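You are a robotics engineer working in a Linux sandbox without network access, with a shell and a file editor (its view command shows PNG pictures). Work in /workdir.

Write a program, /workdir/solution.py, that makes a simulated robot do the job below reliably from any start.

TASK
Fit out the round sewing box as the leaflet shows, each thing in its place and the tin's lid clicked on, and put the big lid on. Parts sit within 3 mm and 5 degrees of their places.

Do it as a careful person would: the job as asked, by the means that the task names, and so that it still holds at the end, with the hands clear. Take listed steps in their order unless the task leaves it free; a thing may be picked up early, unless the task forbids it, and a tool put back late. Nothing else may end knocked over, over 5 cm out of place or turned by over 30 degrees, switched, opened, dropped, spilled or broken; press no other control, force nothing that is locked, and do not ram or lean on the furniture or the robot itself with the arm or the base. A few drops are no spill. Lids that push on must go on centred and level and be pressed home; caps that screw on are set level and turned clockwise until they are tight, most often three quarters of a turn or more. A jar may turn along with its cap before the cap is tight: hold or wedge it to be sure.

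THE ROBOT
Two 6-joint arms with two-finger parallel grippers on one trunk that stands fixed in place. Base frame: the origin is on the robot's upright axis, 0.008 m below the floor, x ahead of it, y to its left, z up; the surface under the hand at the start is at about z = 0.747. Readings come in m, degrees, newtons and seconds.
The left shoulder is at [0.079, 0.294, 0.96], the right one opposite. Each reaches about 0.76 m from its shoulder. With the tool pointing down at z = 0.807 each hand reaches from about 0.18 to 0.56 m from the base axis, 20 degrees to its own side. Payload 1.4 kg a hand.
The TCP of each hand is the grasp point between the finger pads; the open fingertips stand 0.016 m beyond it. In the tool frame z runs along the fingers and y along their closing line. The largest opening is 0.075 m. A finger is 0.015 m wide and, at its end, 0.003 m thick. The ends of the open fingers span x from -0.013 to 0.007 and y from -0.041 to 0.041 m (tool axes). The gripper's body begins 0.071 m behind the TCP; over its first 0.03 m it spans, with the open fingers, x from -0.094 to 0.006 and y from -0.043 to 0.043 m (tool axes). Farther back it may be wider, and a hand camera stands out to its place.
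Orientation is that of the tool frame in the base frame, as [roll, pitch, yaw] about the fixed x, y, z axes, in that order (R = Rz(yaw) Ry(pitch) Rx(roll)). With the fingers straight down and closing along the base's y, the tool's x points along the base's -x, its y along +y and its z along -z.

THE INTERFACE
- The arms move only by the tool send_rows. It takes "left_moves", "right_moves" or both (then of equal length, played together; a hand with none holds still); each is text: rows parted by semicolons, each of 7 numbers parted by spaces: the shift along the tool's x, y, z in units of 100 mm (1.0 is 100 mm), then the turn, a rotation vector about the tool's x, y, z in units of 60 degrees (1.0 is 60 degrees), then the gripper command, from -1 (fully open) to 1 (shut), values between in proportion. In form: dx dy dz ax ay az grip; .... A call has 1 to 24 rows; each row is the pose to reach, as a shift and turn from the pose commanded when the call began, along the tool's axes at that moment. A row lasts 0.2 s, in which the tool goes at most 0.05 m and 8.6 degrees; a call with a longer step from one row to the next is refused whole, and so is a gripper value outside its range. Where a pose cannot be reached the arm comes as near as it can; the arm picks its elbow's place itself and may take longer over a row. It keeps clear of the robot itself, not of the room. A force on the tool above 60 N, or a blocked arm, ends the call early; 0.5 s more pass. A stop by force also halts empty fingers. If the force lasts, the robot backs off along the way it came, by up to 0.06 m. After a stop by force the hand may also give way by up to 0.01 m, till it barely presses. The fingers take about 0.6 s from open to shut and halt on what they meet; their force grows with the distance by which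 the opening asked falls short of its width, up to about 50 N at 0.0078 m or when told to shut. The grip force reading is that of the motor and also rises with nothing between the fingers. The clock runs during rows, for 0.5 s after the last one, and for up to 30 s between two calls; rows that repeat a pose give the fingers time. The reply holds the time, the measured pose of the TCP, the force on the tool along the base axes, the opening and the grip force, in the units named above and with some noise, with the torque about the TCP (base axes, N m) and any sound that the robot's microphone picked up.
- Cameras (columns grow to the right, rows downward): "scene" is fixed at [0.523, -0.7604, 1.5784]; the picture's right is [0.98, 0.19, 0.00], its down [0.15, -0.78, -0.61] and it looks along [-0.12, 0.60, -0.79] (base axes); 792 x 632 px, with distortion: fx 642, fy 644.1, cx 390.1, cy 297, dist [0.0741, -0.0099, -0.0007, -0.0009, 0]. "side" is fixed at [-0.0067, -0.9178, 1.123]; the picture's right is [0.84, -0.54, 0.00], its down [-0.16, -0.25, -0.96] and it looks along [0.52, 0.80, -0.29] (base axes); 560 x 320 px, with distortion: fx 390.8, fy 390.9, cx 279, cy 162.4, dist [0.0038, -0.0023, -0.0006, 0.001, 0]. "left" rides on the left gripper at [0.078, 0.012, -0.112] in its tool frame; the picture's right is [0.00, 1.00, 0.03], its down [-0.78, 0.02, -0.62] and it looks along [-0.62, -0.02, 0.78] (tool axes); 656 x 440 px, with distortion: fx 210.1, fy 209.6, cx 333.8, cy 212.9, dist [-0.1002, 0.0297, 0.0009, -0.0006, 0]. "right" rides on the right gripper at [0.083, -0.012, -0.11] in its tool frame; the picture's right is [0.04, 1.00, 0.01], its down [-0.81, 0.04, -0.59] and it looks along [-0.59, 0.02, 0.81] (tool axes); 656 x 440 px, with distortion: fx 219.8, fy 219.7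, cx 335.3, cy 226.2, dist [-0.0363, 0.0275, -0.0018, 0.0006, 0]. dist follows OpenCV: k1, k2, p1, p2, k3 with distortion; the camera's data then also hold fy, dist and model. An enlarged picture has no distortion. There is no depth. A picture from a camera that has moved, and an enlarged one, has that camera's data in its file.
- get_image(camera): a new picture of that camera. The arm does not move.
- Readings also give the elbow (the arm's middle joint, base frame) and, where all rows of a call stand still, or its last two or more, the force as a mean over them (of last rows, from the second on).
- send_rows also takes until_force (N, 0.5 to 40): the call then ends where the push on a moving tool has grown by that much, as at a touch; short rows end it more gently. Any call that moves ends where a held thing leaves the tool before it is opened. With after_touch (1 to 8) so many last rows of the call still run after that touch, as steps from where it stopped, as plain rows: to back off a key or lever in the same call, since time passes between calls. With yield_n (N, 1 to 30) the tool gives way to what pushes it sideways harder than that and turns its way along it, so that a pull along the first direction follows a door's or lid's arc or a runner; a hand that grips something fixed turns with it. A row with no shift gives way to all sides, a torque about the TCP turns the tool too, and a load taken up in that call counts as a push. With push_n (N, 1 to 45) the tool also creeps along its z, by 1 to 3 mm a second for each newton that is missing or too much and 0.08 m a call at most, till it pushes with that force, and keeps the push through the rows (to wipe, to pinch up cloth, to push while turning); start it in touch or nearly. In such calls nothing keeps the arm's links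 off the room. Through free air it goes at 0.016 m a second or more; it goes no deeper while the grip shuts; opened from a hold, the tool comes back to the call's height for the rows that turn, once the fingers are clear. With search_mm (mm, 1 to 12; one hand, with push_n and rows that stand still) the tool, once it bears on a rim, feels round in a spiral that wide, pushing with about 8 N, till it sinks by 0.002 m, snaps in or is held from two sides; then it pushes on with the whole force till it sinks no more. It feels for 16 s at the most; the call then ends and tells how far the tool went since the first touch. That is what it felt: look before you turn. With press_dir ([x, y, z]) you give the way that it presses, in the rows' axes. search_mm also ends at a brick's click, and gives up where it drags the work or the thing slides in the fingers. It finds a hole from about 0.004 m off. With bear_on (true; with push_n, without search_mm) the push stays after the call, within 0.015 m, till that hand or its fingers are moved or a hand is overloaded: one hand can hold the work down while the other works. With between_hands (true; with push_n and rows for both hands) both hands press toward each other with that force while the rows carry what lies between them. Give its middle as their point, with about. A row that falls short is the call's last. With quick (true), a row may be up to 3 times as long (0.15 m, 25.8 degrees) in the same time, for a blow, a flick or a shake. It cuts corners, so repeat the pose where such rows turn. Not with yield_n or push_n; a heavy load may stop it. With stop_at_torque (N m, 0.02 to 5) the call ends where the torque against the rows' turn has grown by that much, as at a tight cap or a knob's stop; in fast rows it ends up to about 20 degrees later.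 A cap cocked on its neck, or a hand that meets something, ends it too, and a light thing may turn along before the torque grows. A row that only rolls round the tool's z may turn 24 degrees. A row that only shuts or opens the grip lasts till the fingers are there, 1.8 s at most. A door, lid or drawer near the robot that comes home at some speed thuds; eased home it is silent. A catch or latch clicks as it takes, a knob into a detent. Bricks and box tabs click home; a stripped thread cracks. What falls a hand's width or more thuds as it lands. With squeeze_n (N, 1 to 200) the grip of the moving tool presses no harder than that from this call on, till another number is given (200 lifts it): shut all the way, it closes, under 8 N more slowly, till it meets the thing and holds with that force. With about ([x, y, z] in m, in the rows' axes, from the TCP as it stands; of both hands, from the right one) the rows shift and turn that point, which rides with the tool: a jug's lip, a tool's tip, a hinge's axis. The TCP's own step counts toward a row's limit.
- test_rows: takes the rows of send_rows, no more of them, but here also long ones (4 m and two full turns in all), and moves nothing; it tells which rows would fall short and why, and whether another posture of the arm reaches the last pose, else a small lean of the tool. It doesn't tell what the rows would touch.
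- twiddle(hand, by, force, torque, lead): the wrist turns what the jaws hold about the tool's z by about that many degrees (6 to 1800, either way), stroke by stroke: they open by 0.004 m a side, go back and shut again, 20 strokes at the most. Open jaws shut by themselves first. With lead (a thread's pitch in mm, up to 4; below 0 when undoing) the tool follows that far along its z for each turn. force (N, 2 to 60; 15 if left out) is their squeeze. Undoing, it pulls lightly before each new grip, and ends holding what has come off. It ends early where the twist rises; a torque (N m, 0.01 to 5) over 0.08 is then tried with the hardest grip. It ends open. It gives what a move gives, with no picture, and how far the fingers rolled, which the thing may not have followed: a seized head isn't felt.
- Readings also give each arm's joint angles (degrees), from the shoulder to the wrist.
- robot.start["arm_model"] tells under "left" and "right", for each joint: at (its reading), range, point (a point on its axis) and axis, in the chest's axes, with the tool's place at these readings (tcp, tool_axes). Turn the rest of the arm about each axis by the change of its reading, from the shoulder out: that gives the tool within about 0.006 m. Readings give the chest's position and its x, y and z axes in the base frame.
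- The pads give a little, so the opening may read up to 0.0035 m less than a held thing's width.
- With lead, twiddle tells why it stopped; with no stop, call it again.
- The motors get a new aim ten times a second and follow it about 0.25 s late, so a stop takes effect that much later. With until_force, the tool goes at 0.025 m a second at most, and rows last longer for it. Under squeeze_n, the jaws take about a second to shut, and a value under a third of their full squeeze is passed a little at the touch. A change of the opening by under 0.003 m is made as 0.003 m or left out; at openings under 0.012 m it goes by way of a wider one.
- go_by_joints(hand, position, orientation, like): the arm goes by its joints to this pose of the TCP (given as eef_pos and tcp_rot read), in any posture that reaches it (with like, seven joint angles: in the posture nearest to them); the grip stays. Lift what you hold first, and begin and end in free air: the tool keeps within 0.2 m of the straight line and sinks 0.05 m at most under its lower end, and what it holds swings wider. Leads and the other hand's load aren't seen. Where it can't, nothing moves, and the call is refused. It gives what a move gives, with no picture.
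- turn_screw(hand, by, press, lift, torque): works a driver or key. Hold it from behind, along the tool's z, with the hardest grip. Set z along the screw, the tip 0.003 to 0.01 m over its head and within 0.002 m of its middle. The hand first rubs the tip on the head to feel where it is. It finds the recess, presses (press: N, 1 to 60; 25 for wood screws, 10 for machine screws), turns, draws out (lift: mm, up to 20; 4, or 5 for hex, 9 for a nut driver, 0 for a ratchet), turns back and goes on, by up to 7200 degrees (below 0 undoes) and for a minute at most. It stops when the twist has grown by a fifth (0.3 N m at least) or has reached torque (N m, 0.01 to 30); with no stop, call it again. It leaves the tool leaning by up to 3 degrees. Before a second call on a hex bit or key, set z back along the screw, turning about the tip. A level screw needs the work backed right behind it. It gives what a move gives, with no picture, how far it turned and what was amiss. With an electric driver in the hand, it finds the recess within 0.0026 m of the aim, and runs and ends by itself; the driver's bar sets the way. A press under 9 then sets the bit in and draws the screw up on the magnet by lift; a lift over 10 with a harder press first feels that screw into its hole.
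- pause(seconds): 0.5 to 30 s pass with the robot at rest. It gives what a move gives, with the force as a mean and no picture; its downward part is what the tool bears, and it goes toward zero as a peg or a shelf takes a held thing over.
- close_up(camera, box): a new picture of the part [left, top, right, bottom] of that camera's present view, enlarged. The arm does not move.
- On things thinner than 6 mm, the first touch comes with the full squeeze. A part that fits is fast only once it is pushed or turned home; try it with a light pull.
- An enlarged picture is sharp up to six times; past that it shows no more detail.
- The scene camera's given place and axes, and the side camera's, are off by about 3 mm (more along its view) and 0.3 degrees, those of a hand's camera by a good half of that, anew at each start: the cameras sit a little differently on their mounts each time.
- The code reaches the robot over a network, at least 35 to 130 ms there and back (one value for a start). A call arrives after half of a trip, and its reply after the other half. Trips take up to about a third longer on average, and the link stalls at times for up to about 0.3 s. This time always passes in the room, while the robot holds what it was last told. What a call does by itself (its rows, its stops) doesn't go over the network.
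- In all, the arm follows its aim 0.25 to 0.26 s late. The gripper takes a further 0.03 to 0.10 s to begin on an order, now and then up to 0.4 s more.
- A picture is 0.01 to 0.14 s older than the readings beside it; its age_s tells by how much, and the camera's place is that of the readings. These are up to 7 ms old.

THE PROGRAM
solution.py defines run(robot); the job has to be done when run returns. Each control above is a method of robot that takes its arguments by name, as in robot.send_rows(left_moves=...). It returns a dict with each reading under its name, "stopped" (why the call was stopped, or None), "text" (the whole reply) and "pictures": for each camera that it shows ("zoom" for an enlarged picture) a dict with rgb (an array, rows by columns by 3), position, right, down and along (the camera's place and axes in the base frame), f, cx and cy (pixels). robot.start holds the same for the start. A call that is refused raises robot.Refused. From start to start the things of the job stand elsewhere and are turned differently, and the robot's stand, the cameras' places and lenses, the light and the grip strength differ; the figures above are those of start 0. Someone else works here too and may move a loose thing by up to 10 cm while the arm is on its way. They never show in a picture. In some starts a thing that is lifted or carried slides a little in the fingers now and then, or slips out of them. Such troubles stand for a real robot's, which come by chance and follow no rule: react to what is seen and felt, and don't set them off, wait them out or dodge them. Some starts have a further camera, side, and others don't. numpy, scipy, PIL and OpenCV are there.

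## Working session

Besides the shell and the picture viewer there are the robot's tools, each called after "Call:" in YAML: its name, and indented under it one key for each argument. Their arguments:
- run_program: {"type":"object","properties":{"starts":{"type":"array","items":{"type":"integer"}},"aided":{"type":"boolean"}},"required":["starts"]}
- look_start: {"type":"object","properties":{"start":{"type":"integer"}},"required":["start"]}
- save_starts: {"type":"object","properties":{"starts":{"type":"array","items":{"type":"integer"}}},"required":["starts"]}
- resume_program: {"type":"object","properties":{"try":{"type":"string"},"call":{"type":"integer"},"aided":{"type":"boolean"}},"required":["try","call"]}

Start 0 reads:
time: 0.0
left_eef_pos: [0.3396, 0.2031, 0.9825]
left_tcp_rot: [179.7, 0.1, 179.7]
left_ft_force: [0.3, -0.9, -0.2]
left_moment: [0.02, 0.03, 0.01]
left_gripper_width: 0.0749
left_grip_force: 0.0
left_joint angles: [16.9, 14.4, 0.0, 87.7, 77.8, 90.3, 16.6]
left_elbow: [0.1421, 0.2749, 1.2159]
right_eef_pos: [0.2651, -0.0679, 0.9826]
right_tcp_rot: [-179.9, 0.3, -179.7]
right_ft_force: [-0.5, 0.2, -1.1]
right_moment: [-0.02, 0.02, -0.03]
right_gripper_width: 0.0749
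right_grip_force: 0.1
right_joint angles: [43.1, 14.9, 0.0, 87.0, 77.9, 90.2, 42.8]
right_elbow: [0.124, -0.24, 1.2152]
chest position: [0.0, 0.0002, 0.9599]
chest axes: [[1.0, 0.0, 0.0], [0.0, 1.0, 0.0], [0.0, 0.0, 1.0]]
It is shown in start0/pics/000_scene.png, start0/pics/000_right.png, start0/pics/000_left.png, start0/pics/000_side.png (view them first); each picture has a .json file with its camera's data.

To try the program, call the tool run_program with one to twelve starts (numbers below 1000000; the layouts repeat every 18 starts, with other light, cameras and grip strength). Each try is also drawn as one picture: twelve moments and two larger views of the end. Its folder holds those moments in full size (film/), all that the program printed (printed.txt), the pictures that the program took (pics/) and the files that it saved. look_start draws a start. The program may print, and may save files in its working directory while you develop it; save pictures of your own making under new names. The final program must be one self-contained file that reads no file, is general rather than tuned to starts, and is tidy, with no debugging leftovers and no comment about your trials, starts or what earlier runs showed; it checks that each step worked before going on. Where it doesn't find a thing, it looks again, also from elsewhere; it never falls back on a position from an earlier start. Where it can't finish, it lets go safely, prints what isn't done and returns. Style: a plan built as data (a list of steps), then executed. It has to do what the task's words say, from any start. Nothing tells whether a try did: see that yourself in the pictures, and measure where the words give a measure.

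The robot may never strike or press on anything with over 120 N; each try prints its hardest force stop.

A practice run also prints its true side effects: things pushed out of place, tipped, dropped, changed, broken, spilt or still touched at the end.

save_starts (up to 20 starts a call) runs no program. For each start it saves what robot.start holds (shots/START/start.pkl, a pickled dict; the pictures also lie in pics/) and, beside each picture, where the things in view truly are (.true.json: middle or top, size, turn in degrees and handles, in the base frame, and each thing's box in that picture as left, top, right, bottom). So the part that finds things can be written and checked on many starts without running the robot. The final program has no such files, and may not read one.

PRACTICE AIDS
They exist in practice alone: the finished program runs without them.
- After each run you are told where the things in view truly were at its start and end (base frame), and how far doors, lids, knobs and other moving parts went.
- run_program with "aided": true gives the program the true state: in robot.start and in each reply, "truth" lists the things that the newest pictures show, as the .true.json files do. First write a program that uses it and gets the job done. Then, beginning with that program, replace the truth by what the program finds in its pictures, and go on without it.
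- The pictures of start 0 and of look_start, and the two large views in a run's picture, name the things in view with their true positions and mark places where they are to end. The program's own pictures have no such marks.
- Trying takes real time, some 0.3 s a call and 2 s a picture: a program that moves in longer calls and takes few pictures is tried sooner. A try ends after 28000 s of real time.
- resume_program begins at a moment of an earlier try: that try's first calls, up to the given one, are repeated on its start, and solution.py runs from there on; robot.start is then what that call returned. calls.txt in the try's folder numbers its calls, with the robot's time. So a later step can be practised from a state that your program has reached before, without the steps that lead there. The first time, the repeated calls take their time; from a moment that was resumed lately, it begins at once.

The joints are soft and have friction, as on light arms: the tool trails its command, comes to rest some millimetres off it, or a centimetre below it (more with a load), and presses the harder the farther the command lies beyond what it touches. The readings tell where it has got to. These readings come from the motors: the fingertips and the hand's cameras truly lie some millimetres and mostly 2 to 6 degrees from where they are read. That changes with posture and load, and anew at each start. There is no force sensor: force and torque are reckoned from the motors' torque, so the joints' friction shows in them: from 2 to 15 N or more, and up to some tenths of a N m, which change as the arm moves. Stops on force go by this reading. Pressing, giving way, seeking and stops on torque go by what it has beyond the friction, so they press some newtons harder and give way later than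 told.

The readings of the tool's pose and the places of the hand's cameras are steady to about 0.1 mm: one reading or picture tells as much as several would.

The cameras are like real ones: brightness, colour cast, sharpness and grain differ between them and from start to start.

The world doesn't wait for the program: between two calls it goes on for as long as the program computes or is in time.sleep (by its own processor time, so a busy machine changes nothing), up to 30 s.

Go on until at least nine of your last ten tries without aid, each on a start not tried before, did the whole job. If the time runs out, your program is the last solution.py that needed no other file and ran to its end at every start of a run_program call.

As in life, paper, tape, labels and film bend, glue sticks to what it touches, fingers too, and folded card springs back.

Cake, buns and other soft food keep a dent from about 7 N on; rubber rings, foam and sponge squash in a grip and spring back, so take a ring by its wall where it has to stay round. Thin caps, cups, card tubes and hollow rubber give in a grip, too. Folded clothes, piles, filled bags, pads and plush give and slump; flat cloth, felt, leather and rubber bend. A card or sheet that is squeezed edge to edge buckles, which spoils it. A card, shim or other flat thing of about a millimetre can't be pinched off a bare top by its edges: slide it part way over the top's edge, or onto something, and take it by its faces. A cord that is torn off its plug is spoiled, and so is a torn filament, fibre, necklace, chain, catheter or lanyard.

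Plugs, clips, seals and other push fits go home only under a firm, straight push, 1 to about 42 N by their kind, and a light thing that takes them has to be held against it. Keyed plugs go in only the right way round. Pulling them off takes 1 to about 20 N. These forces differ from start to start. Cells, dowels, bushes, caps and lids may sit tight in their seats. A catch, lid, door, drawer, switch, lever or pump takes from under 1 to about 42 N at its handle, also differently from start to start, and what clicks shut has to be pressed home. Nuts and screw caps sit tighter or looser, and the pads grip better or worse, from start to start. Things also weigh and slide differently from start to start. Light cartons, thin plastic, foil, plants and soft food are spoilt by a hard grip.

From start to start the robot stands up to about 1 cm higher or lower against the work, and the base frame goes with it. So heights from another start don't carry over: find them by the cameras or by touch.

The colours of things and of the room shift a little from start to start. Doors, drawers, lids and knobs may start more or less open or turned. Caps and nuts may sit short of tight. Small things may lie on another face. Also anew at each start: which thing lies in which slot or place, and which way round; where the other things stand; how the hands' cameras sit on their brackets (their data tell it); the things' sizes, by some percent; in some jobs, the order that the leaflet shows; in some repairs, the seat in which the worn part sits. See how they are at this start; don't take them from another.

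```bash
cd /workdir; ls -laR . | head -50; nproc; free -g; python3 -c "import cv2, numpy, scipy; print(cv2.__version__, numpy.__version__, scipy.__version__)"; python3 --version
```

```text
.:
total 16
drwxr-xr-x  4 agent agent 4096 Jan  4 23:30 .
drwxr-xr-x 22 root  root  4096 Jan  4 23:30 ..
drwxr-xr-x  2 agent agent 4096 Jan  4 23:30 pics
drwxr-xr-x  3 agent agent 4096 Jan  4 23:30 start0

./pics:
total 8
drwxr-xr-x 2 agent agent 4096 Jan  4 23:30 .
drwxr-xr-x 4 agent agent 4096 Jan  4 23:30 ..

./start0:
total 12
drwxr-xr-x 3 agent agent 4096 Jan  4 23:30 .
drwxr-xr-x 4 agent agent 4096 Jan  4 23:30 ..
drwxr-xr-x 2 agent agent 4096 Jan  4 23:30 pics

./start0/pics:
total 1764
drwxr-xr-x 2 agent agent   4096 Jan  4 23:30 .
drwxr-xr-x 3 agent agent   4096 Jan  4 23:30 ..
-rw-r--r-- 1 agent agent    275 Jan  1  1970 000_left.json
-rw-r--r-- 1 agent agent 436139 Jan  1  1970 000_left.png
-rw-r--r-- 1 agent agent    278 Jan  1  1970 000_right.json
-rw-r--r-- 1 agent agent 471596 Jan  1  1970 000_right.png
-rw-r--r-- 1 agent agent    275 Jan  1  1970 000_scene.json
-rw-r--r-- 1 agent agent 619692 Jan  1  1970 000_scene.png
-rw-r--r-- 1 agent agent    275 Jan  1  1970 000_side.json
-rw-r--r-- 1 agent agent 243849 Jan  1  1970 000_side.png
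2
               total        used        free      shared  buff/cache   available
Mem:               3           0           3           0           0           3
Swap:              0           0           0
4.12.0 2.3.5 1.16.1
Python 3.13.15
```

View /workdir/start0/pics/000_scene.png

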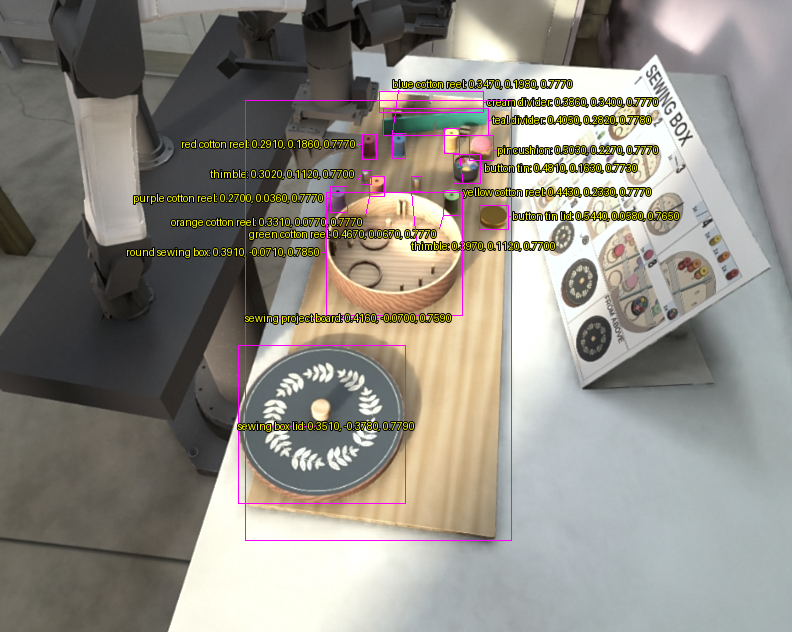

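View /workdir/start0/pics/000_right.png

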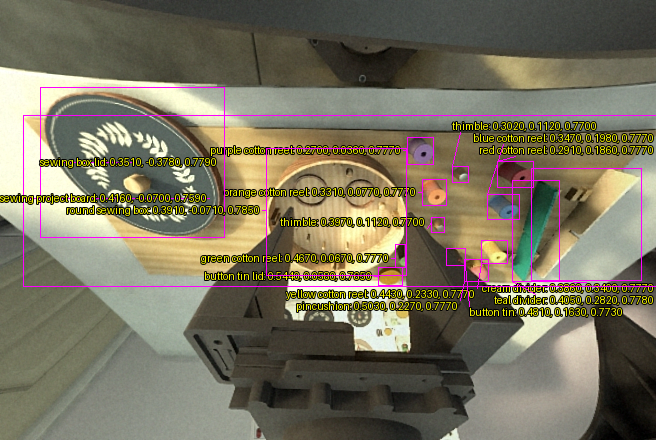

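View /workdir/start0/pics/000_left.png

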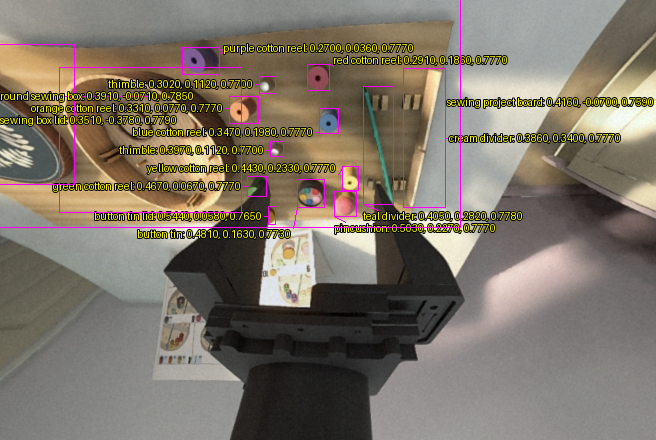

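View /workdir/start0/pics/000_side.png

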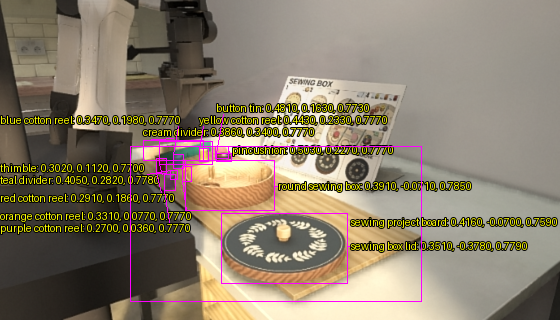

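Call:
save_starts:
  starts: [0,1,2,3,4,5,6,7,8,9,10,11,12,13,14,15,16,17]

```text
shots/0: start.pkl, pics/000_scene.true.json, pics/000_right.true.json, pics/000_left.true.json, pics/000_side.true.json
shots/1: start.pkl, pics/000_scene.true.json, pics/000_right.true.json, pics/000_left.true.json, pics/000_side.true.json
shots/2: start.pkl, pics/000_scene.true.json, pics/000_right.true.json, pics/000_left.true.json, pics/000_side.true.json
shots/3: start.pkl, pics/000_scene.true.json, pics/000_right.true.json, pics/000_left.true.json, pics/000_side.true.json
shots/4: start.pkl, pics/000_scene.true.json, pics/000_right.true.json, pics/000_left.true.json, pics/000_side.true.json
shots/5: start.pkl, pics/000_scene.true.json, pics/000_right.true.json, pics/000_left.true.json, pics/000_side.true.json
shots/6: start.pkl, pics/000_scene.true.json, pics/000_right.true.json, pics/000_left.true.json, pics/000_side.true.json
shots/7: start.pkl, pics/000_scene.true.json, pics/000_right.true.json, pics/000_left.true.json, pics/000_side.true.json
shots/8: start.pkl, pics/000_scene.true.json, pics/000_right.true.json, pics/000_left.true.json, pics/000_side.true.json
shots/9: start.pkl, pics/000_scene.true.json, pics/000_right.true.json, pics/000_left.true.json, pics/000_side.true.json
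shots/10: start.pkl, pics/000_scene.true.json, pics/000_right.true.json, pics/000_left.true.json, pics/000_side.true.json
shots/11: start.pkl, pics/000_scene.true.json, pics/000_right.true.json, pics/000_left.true.json, pics/000_side.true.json
shots/12: start.pkl, pics/000_scene.true.json, pics/000_right.true.json, pics/000_left.true.json, pics/000_side.true.json
shots/13: start.pkl, pics/000_scene.true.json, pics/000_right.true.json, pics/000_left.true.json, pics/000_side.true.json
shots/14: start.pkl, pics/000_scene.true.json, pics/000_right.true.json, pics/000_left.true.json, pics/000_side.true.json
shots/15: start.pkl, pics/000_scene.true.json, pics/000_right.true.json, pics/000_left.true.json, pics/000_side.true.json
shots/16: start.pkl, pics/000_scene.true.json, pics/000_right.true.json, pics/000_left.true.json, pics/000_side.true.json
shots/17: start.pkl, pics/000_scene.true.json, pics/000_right.true.json, pics/000_left.true.json, pics/000_side.true.json
```

```bash
cd /workdir; cat start0/pics/*.json; ls -R shots | head -40
```

```text
{"position": [0.2613, 0.2147, 1.094], "right": [0.0006, 0.9996, -0.0254], "down": [0.7845, 0.0153, 0.62], "along": [0.6202, -0.0204, -0.7842], "f": 210.1, "cx": 333.8, "cy": 212.9, "fy": 209.6, "dist": [-0.1002, 0.0297, 0.0009, -0.0006, 0], "model": "radial", "age_s": 0.032}{"position": [0.1816, -0.0792, 1.0938], "right": [-0.0501, 0.9987, -0.0134], "down": [0.8066, 0.0484, 0.5892], "along": [0.589, 0.0188, -0.8079], "f": 219.8, "cx": 335.3, "cy": 226.2, "fy": 219.7, "dist": [-0.0363, 0.0275, -0.0018, 0.0006, 0], "model": "radial", "age_s": 0.028}{"position": [0.523, -0.7604, 1.5784], "right": [0.9817, 0.1904, 0.0], "down": [0.1506, -0.7765, -0.6118], "along": [-0.1165, 0.6006, -0.791], "f": 642.0, "cx": 390.1, "cy": 297.0, "fy":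 644.1, "dist": [0.0741, -0.0099, -0.0007, -0.0009, 0], "model": "radial", "age_s": 0.05}{"position": [-0.0067, -0.9178, 1.123], "right": [0.842, -0.5395, 0.0], "down": [-0.159, -0.2481, -0.9556], "along": [0.5156, 0.8046, -0.2947], "f": 390.8, "cx": 279.0, "cy": 162.4, "fy": 390.9, "dist": [0.0038, -0.0023, -0.0006, 0.001, 0], "model": "radial", "age_s": 0.032}shots:
0
1
10
11
12
13
14
15
16
17
2
3
4
5
6
7
8
9

shots/0:
pics
start.pkl

shots/0/pics:
000_left.json
000_left.png
000_left.true.json
000_right.json
000_right.png
000_right.true.json
000_scene.json
000_scene.png
000_scene.true.json
000_side.json
000_side.png
000_side.true.json

shots/1:
pics
```

```bash
cd /workdir; cat shots/0/pics/000_scene.true.json; echo; python3 -c "
import pickle
s=pickle.load(open('shots/0/start.pkl','rb'))
for k,v in s.items():
    if k=='pictures':
        for c,p in v.items(): print(c,{a:(b if a!='rgb' else b.shape) for a,b in p.items()})
    else: print(k,repr(v))
"
```

```text
{"time_s": 0.0, "things": [{"name": "cream divider", "centre": [0.386, 0.34, 0.777], "size": [0.21, 0.004, 0.036], "yaw": -176.0, "tilt": 0, "foot_top_z": [0.759, 0.795], "box": [379, 91, 483, 112]}, {"name": "teal divider", "centre": [0.405, 0.282, 0.778], "size": [0.21, 0.004, 0.036], "yaw": -160.0, "tilt": 0, "foot_top_z": [0.76, 0.796], "box": [383, 108, 488, 135]}, {"name": "red cotton reel", "centre": [0.291, 0.186, 0.777], "size": [0.026, 0.025, 0.036], "yaw": -157.0, "tilt": 0, "foot_top_z": [0.759, 0.795], "box": [362, 134, 376, 159]}, {"name": "orange cotton reel", "centre": [0.331, 0.077, 0.777], "size": [0.026, 0.025, 0.036], "yaw": 163.0, "tilt": 0, "foot_top_z": [0.759, 0.795], "box": [369, 176, 384, 196]}, {"name": "yellow cotton reel", "centre": [0.443, 0.233, 0.777], "size": [0.026, 0.025, 0.036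], "yaw": 156.0, "tilt": 0, "foot_top_z": [0.759, 0.795], "box": [444, 128, 459, 153]}, {"name": "purple cotton reel", "centre": [0.27, 0.036, 0.777], "size": [0.026, 0.025, 0.036], "yaw": -100.0, "tilt": 0, "foot_top_z": [0.759, 0.795], "box": [330, 186, 347, 212]}, {"name": "blue cotton reel", "centre": [0.347, 0.198, 0.777], "size": [0.026, 0.025, 0.036], "yaw": 4.0, "tilt": 0, "foot_top_z": [0.759, 0.795], "box": [392, 133, 405, 158]}, {"name": "green cotton reel", "centre": [0.467, 0.067, 0.777], "size": [0.026, 0.025, 0.036], "yaw": -111.0, "tilt": 0, "foot_top_z": [0.759, 0.795], "box": [443, 190, 459, 215]}, {"name": "thimble", "centre": [0.302, 0.112, 0.77], "size": [0.018, 0.017, 0.022], "yaw": 111.0, "tilt": 0, "foot_top_z": [0.759, 0.781], "box": [361, 170, 371, 184]}, {"name": "thimble", "centre": [0.397, 0.112, 0.77], "size": [0.018, 0.017, 0.022], "yaw": -28.0, "tilt": 0, "foot_top_z": [0.759, 0.781], "box": [411, 176, 421, 191]}, {"name": "pincushion", "centre": [0.503, 0.227, 0.777], "size": [0.042, 0.042, 0.036], "yaw": -107.0, "tilt": 0, "foot_top_z": [0.759, 0.795], "box": [469, 135, 493, 160]}, {"name": "button tin", "centre": [0.481, 0.163, 0.773], "size": [0.048, 0.048, 0.028], "yaw": 133.0, "tilt": 0, "foot_top_z": [0.759, 0.787], "box": [453, 154, 480, 183]}, {"name": "sewing box lid", "centre": [0.351, -0.378, 0.779], "size": [0.229, 0.229, 0.04], "yaw": 50.0, "tilt": 0, "foot_top_z": [0.759, 0.799], "box": [238, 345, 405, 503]}, {"name": "button tin lid", "centre": [0.544, 0.058, 0.765], "size": [0.05, 0.05, 0.011], "yaw": 1.0, "tilt": 0, "foot_top_z": [0.759, 0.77], "box": [479, 205, 508, 229]}, {"name": "round sewing box", "centre": [0.391, -0.071, 0.785], "size": [0.22, 0.22, 0.052], "yaw": -86.0, "tilt": 0, "foot_top_z": [0.759, 0.811], "box":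 [326, 192, 462, 315]}, {"name": "sewing project board", "centre": [0.416, -0.07, 0.759], "size": [0.86, 0.32, 0.024], "yaw": -86.0, "tilt": 0, "foot_top_z": [0.747, 0.771], "box": [245, 100, 511, 540]}]}
stopped None
text 'time: 0.0\nleft_eef_pos: [0.3396, 0.2031, 0.9825]\nleft_tcp_rot: [179.7, 0.1, 179.7]\nleft_ft_force: [0.3, -0.9, -0.2]\nleft_moment: [0.02, 0.03, 0.01]\nleft_gripper_width: 0.0749\nleft_grip_force: 0.0\nleft_joint angles: [16.9, 14.4, 0.0, 87.7, 77.8, 90.3, 16.6]\nleft_elbow: [0.1421, 0.2749, 1.2159]\nright_eef_pos: [0.2651, -0.0679, 0.9826]\nright_tcp_rot: [-179.9, 0.3, -179.7]\nright_ft_force: [-0.5, 0.2, -1.1]\nright_moment: [-0.02, 0.02, -0.03]\nright_gripper_width: 0.0749\nright_grip_force: 0.1\nright_joint angles: [43.1, 14.9, 0.0, 87.0, 77.9, 90.2, 42.8]\nright_elbow: [0.124, -0.24, 1.2152]\nchest position: [0.0, 0.0002, 0.9599]\nchest axes: [[1.0, 0.0, 0.0], [0.0, 1.0, 0.0], [0.0, 0.0, 1.0]]'
time 0.0
left_eef_pos [0.3396, 0.2031, 0.9825]
left_tcp_rot [179.7, 0.1, 179.7]
left_ft_force [0.3, -0.9, -0.2]
left_moment [0.02, 0.03, 0.01]
left_gripper_width 0.0749
left_grip_force 0.0
left_joint angles [16.9, 14.4, 0.0, 87.7, 77.8, 90.3, 16.6]
left_elbow [0.1421, 0.2749, 1.2159]
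right_eef_pos [0.2651, -0.0679, 0.9826]
right_tcp_rot [-179.9, 0.3, -179.7]
right_ft_force [-0.5, 0.2, -1.1]
right_moment [-0.02, 0.02, -0.03]
right_gripper_width 0.0749
right_grip_force 0.1
right_joint angles [43.1, 14.9, 0.0, 87.0, 77.9, 90.2, 42.8]
right_elbow [0.124, -0.24, 1.2152]
chest position [0.0, 0.0002, 0.9599]
chest axes [[1.0, 0.0, 0.0], [0.0, 1.0, 0.0], [0.0, 0.0, 1.0]]
scene {'position': array([ 0.523 , -0.7604,  1.5784]), 'right': array([0.9817, 0.1904, 0.    ]), 'down': array([ 0.1506, -0.7765, -0.6118]), 'along': array([-0.1165,  0.6006, -0.791 ]), 'f': 642.0, 'cx': 390.1, 'cy': 297.0, 'fy': 644.1, 'dist': array([ 0.0741, -0.0099, -0.0007, -0.0009,  0.    ]), 'model': 'radial', 'age_s': 0.05, 'rgb': (632, 792, 3)}
right {'position': array([ 0.1816, -0.0792,  1.0938]), 'right': array([-0.0501,  0.9987, -0.0134]), 'down': array([0.8066, 0.0484, 0.5892]), 'along': array([ 0.589 ,  0.0188, -0.8079]), 'f': 219.8, 'cx': 335.3, 'cy': 226.2, 'fy': 219.7, 'dist': array([-0.0363,  0.0275, -0.0018,  0.0006,  0.    ]), 'model': 'radial', 'age_s': 0.028, 'rgb': (440, 656, 3)}
left {'position': array([0.2613, 0.2147, 1.094 ]), 'right': array([ 6.000e-04,  9.996e-01, -2.540e-02]), 'down': array([0.7845, 0.0153, 0.62  ]), 'along': array([ 0.6202, -0.0204, -0.7842]), 'f': 210.1, 'cx': 333.8, 'cy': 212.9, 'fy': 209.6, 'dist': array([-0.1002,  0.0297,  0.0009, -0.0006,  0.    ]), 'model': 'radial', 'age_s': 0.032, 'rgb': (440, 656, 3)}
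side {'position': array([-0.0067, -0.9178,  1.123 ]), 'right': array([ 0.842 , -0.5395,  0.    ]), 'down': array([-0.159 , -0.2481, -0.9556]), 'along': array([ 0.5156,  0.8046, -0.2947]), 'f': 390.8, 'cx': 279.0, 'cy': 162.4, 'fy': 390.9, 'dist': array([ 0.0038, -0.0023, -0.0006,  0.001 ,  0.    ]), 'model': 'radial', 'age_s': 0.032, 'rgb': (320, 560, 3)}
arm_model {'left': {'at': [16.88, 14.38, 0.0, 87.74, 77.83, 90.32, 16.58], 'range': [[-148.0, 173.0], [-88.0, 118.0], [0.0, 0.0], [2.0, 175.0], [-88.0, 88.0], [2.0, 178.0], [-118.0, 118.0]], 'point': [[0.06, 0.3, -0.0409], [0.0791, 0.2942, 0.0], [0.0791, 0.2942, 0.0], [0.1419, 0.2751, 0.2557], [0.3832, 0.2019, 0.2629], [0.421, 0.1905, 0.1889], [0.3833, 0.2021, 0.1536]], 'axis': [[0.0, 0.0, -1.0], [0.2903, 0.9569, 0.0], [0.0, 0.0, 0.0], [0.2903, 0.9569, 0.0], [0.2903, 0.9569, 0.0], [0.9569, -0.2903, 0.0008], [-0.0024, -0.0051, 1.0]], 'slides': [False, False, False, False, False, False, False], 'tcp': [0.3396, 0.203, 0.0225], 'tool_axes': [[-1.0, 0.0053, -0.0024], [0.0052, 1.0, 0.0051], [0.0024, 0.0051, -1.0]]}, 'right': {'at': [43.08, 14.95, 0.0, 87.0, 77.89, 90.23, 42.79], 'range': [[-148.0, 173.0], [-88.0, 118.0], [0.0, 0.0], [2.0, 175.0], [-88.0, 88.0], [2.0, 178.0], [-118.0, 118.0]], 'point': [[0.06, -0.3, -0.0409], [0.0746, -0.2863, 0.0], [0.0746, -0.2863, 0.0], [0.1243, -0.2398, 0.2551], [0.3085, -0.0676, 0.263], [0.3375, -0.0405, 0.1891], [0.3088, -0.0675, 0.1537]], 'axis': [[0.0, 0.0, 1.0], [-0.683, 0.7304, 0.0], [0.0, 0.0, 0.0], [-0.683, 0.7304, 0.0], [-0.683, 0.7304, 0.0], [-0.7304, -0.683, -0.0027], [0.0047, -0.0011, -1.0]], 'slides': [False, False, False, False, False, False, False], 'tcp': [0.2654, -0.0679, 0.0225], 'tool_axes': [[-1.0, -0.005, -0.0047], [-0.005, 1.0, -0.0011], [0.0047, -0.0011, -1.0]]}}
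```

```bash
cd /workdir; mkdir -p v; python3 -c "
import cv2,numpy as np
for k in range(3):
    ims=[cv2.imread(f'shots/{i}/pics/000_scene.png') for i in range(6*k,6*k+6)]
    print([i.shape for i in ims])
    ims=[cv2.resize(i,(660,527),interpolation=cv2.INTER_AREA) for i in ims]
    cv2.imwrite(f'v/m{k}.png',np.vstack([np.hstack(ims[:3]),np.hstack(ims[3:])]))
"
```

```text
[(632, 792, 3), (632, 792, 3), (632, 792, 3), (632, 792, 3), (632, 792, 3), (632, 792, 3)]
[(632, 792, 3), (632, 792, 3), (632, 792, 3), (632, 792, 3), (632, 792, 3), (632, 792, 3)]
[(632, 792, 3), (632, 792, 3), (632, 792, 3), (632, 792, 3), (632, 792, 3), (632, 792, 3)]
```

View /workdir/v/m0.png

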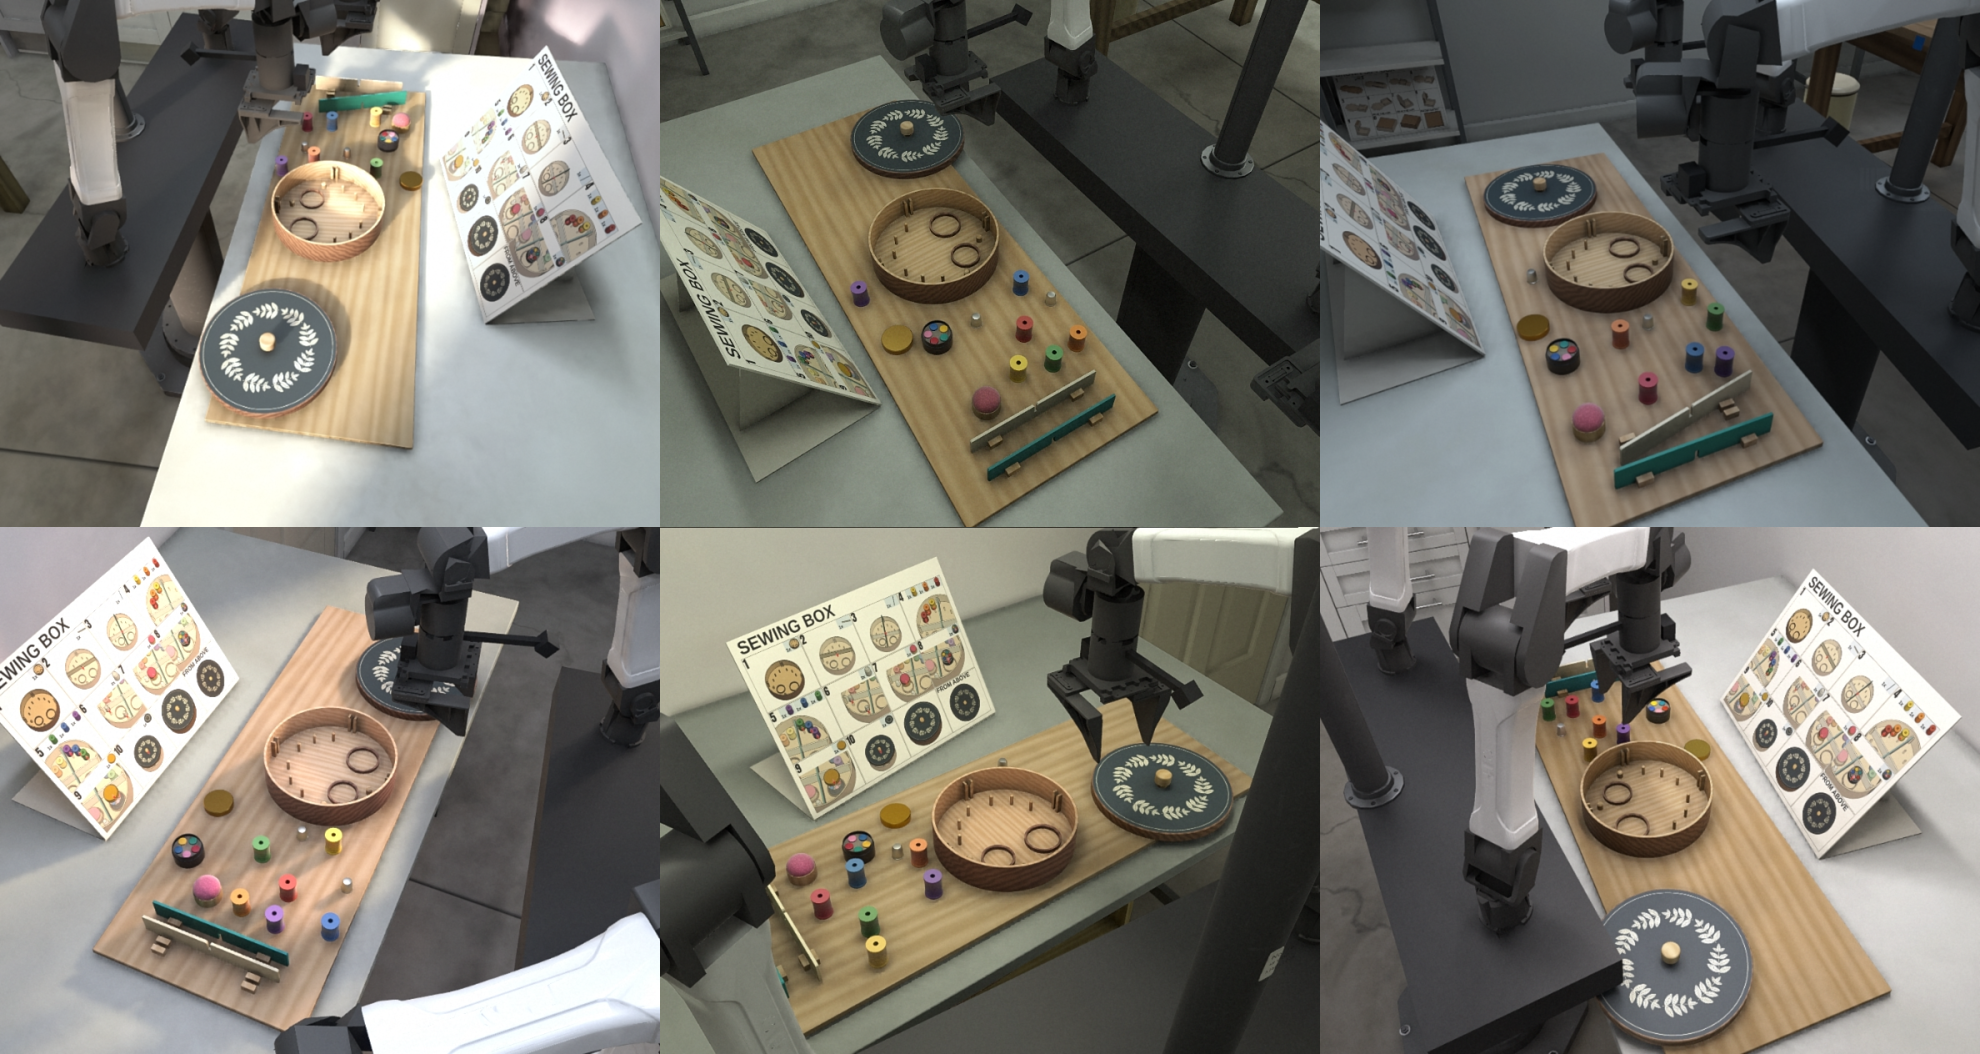

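View /workdir/v/m1.png

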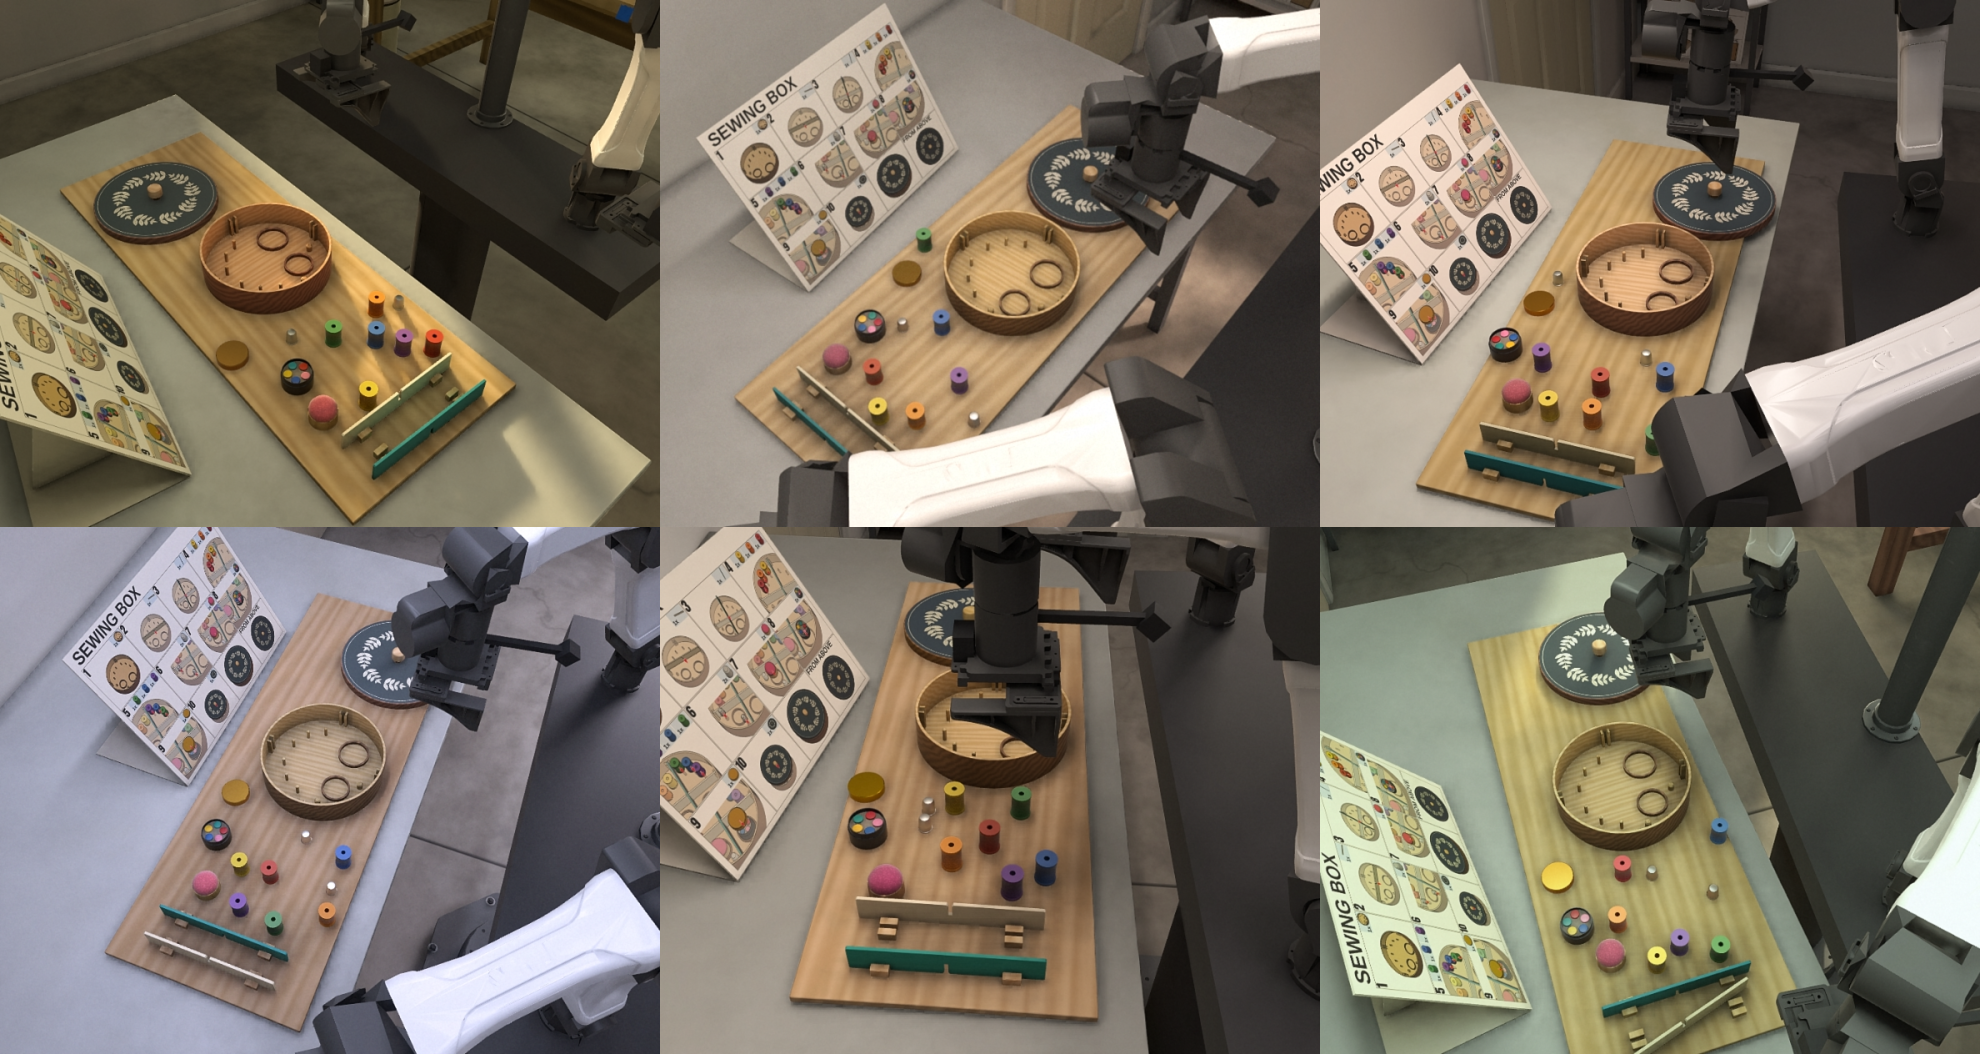

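View /workdir/v/m2.png

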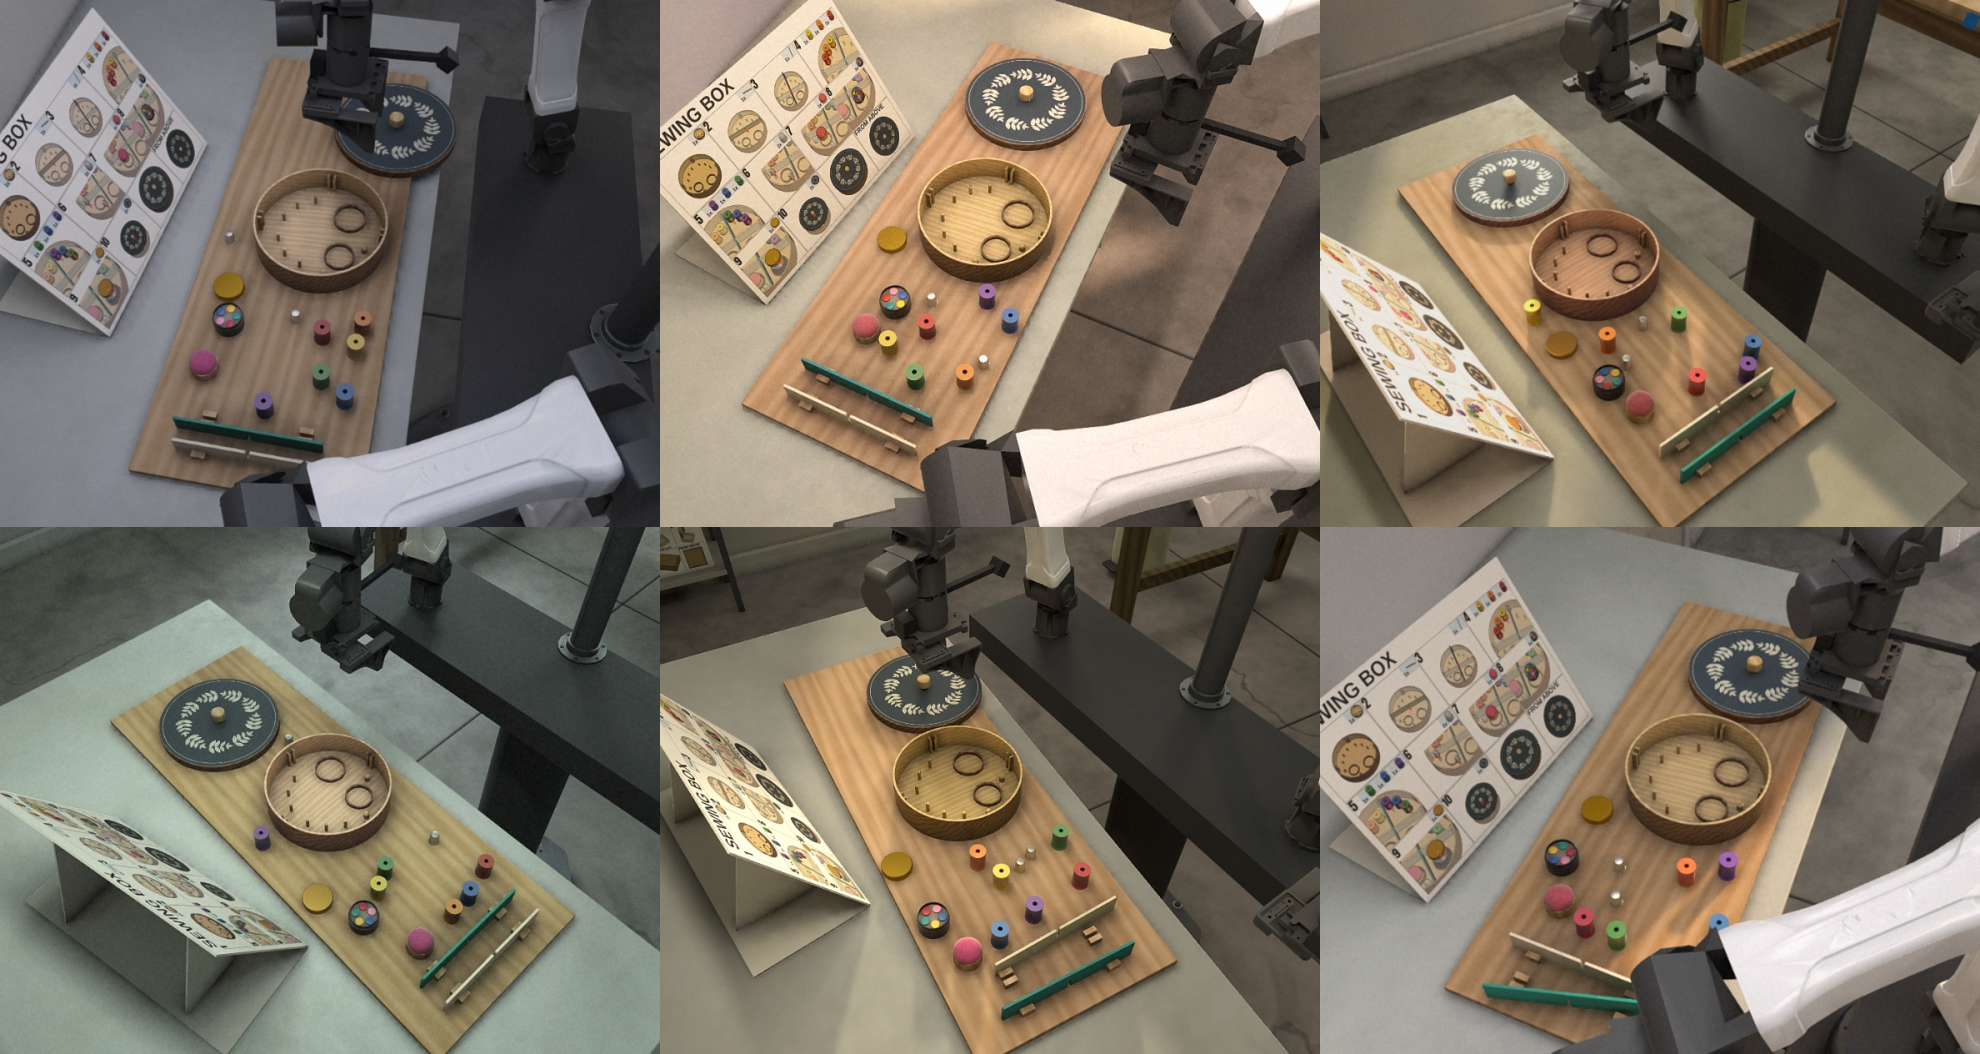

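```bash
cd /workdir; cat > solution.py <<'EOF'
import numpy as np, cv2, pickle
def run(robot):
    def z(name,cam,box):
        r=robot.close_up(camera=cam,box=box)
        p=r['pictures']['zoom']
        print(name,p['rgb'].shape,{k:v for k,v in p.items() if k!='rgb'}, r['text'])
        cv2.imwrite(name+'.png',p['rgb'][:,:,::-1])
    z('leaf','scene',[70,30,420,360])
    z('l1','scene',[80,90,240,230])
    z('l2','scene',[220,40,380,180])
    z('l3','scene',[120,170,280,310])
    z('l4','scene',[240,110,400,250])
    z('l5','scene',[150,220,310,360])
    z('box','scene',[320,275,510,440])
    z('parts','scene',[130,320,360,540])
EOF
python3 - <<'EOF'
import json,glob
for i in range(18):
    T={}
    for f in glob.glob(f'/workdir/shots/{i}/pics/*.true.json'):
        for t in json.load(open(f))['things']:
            T[(t['name'],tuple(t['centre']))]=t
    print(i, len(T))
    for (n,c),t in sorted(T.items()):
        if 'reel' in n and 'red' not in n: continue
        print('   ',n,c,t['size'],t['yaw'],t['tilt'], [k for k in t if k not in('name','centre','size','yaw','tilt','foot_top_z','box')] or '')
    if i>=3: break
EOF
```

```text
0 16
    button tin (0.481, 0.163, 0.773) [0.048, 0.048, 0.028] 133.0 0 
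    button tin lid (0.544, 0.058, 0.765) [0.05, 0.05, 0.011] 1.0 0 
    cream divider (0.386, 0.34, 0.777) [0.21, 0.004, 0.036] -176.0 0 
    pincushion (0.503, 0.227, 0.777) [0.042, 0.042, 0.036] -107.0 0 
    red cotton reel (0.291, 0.186, 0.777) [0.026, 0.025, 0.036] -157.0 0 
    round sewing box (0.391, -0.071, 0.785) [0.22, 0.22, 0.052] -86.0 0 
    sewing box lid (0.351, -0.378, 0.779) [0.229, 0.229, 0.04] 50.0 0 
    sewing project board (0.416, -0.07, 0.759) [0.86, 0.32, 0.024] -86.0 0 
    teal divider (0.405, 0.282, 0.778) [0.21, 0.004, 0.036] -160.0 0 
    thimble (0.302, 0.112, 0.77) [0.018, 0.017, 0.022] 111.0 0 
    thimble (0.397, 0.112, 0.77) [0.018, 0.017, 0.022] -28.0 0 
1 16
    button tin (0.534, -0.016, 0.773) [0.048, 0.048, 0.028] 44.0 0 
    button tin lid (0.586, -0.051, 0.764) [0.05, 0.05, 0.011] 56.0 0 
    cream divider (0.482, 0.169, 0.777) [0.21, 0.004, 0.036] -2.0 0 
    pincushion (0.532, 0.119, 0.777) [0.042, 0.042, 0.036] -77.0 0 
    red cotton reel (0.415, 0.049, 0.777) [0.026, 0.025, 0.036] -69.0 0 
    round sewing box (0.444, -0.175, 0.785) [0.22, 0.22, 0.052] -92.0 0 
    sewing box lid (0.338, -0.466, 0.779) [0.229, 0.229, 0.04] 169.0 0 
    sewing project board (0.469, -0.176, 0.759) [0.86, 0.32, 0.024] -92.0 0 
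    teal divider (0.484, 0.214, 0.777) [0.21, 0.004, 0.036] -2.0 0 
    thimble (0.341, 0.02, 0.77) [0.018, 0.017, 0.022] -29.0 0 
    thimble (0.465, -0.012, 0.77) [0.018, 0.017, 0.022] -16.0 0 
2 16
    button tin (0.58, 0.127, 0.763) [0.048, 0.048, 0.028] 177.0 0 
    button tin lid (0.612, 0.046, 0.755) [0.05, 0.05, 0.011] 168.0 0 
    cream divider (0.443, 0.279, 0.767) [0.21, 0.004, 0.036] -162.0 0 
    pincushion (0.569, 0.249, 0.767) [0.042, 0.042, 0.036] 7.0 0 
    red cotton reel (0.482, 0.222, 0.767) [0.026, 0.025, 0.036] -124.0 0 
    round sewing box (0.466, -0.063, 0.775) [0.22, 0.22, 0.052] -84.0 0 
    sewing box lid (0.544, -0.341, 0.769) [0.229, 0.229, 0.04] -84.0 0 
    sewing project board (0.49, -0.06, 0.749) [0.86, 0.32, 0.024] -84.0 0 
    teal divider (0.452, 0.328, 0.767) [0.21, 0.004, 0.036] -174.0 0 
    thimble (0.442, 0.09, 0.76) [0.018, 0.017, 0.022] -171.0 0 
    thimble (0.598, -0.073, 0.76) [0.018, 0.017, 0.022] -84.0 0 
3 16
    button tin (0.661, 0.054, 0.769) [0.048, 0.048, 0.028] -178.0 0 
    button tin lid (0.655, -0.052, 0.76) [0.05, 0.05, 0.011] -20.0 0 
    cream divider (0.565, 0.197, 0.773) [0.21, 0.004, 0.036] 174.0 0 
    pincushion (0.605, 0.111, 0.773) [0.042, 0.042, 0.036] -42.0 0 
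    red cotton reel (0.493, 0.075, 0.773) [0.026, 0.025, 0.036] -131.0 0 
    round sewing box (0.5, -0.169, 0.781) [0.22, 0.22, 0.052] -96.0 0 
    sewing box lid (0.412, -0.446, 0.775) [0.229, 0.229, 0.04] 82.0 0 
    sewing project board (0.525, -0.172, 0.755) [0.86, 0.32, 0.024] -96.0 0 
    teal divider (0.561, 0.171, 0.773) [0.21, 0.004, 0.036] 174.0 0 
    thimble (0.413, 0.04, 0.766) [0.018, 0.017, 0.022] 150.0 0 
    thimble (0.505, -0.03, 0.766) [0.018, 0.017, 0.022] -48.0 0 
```

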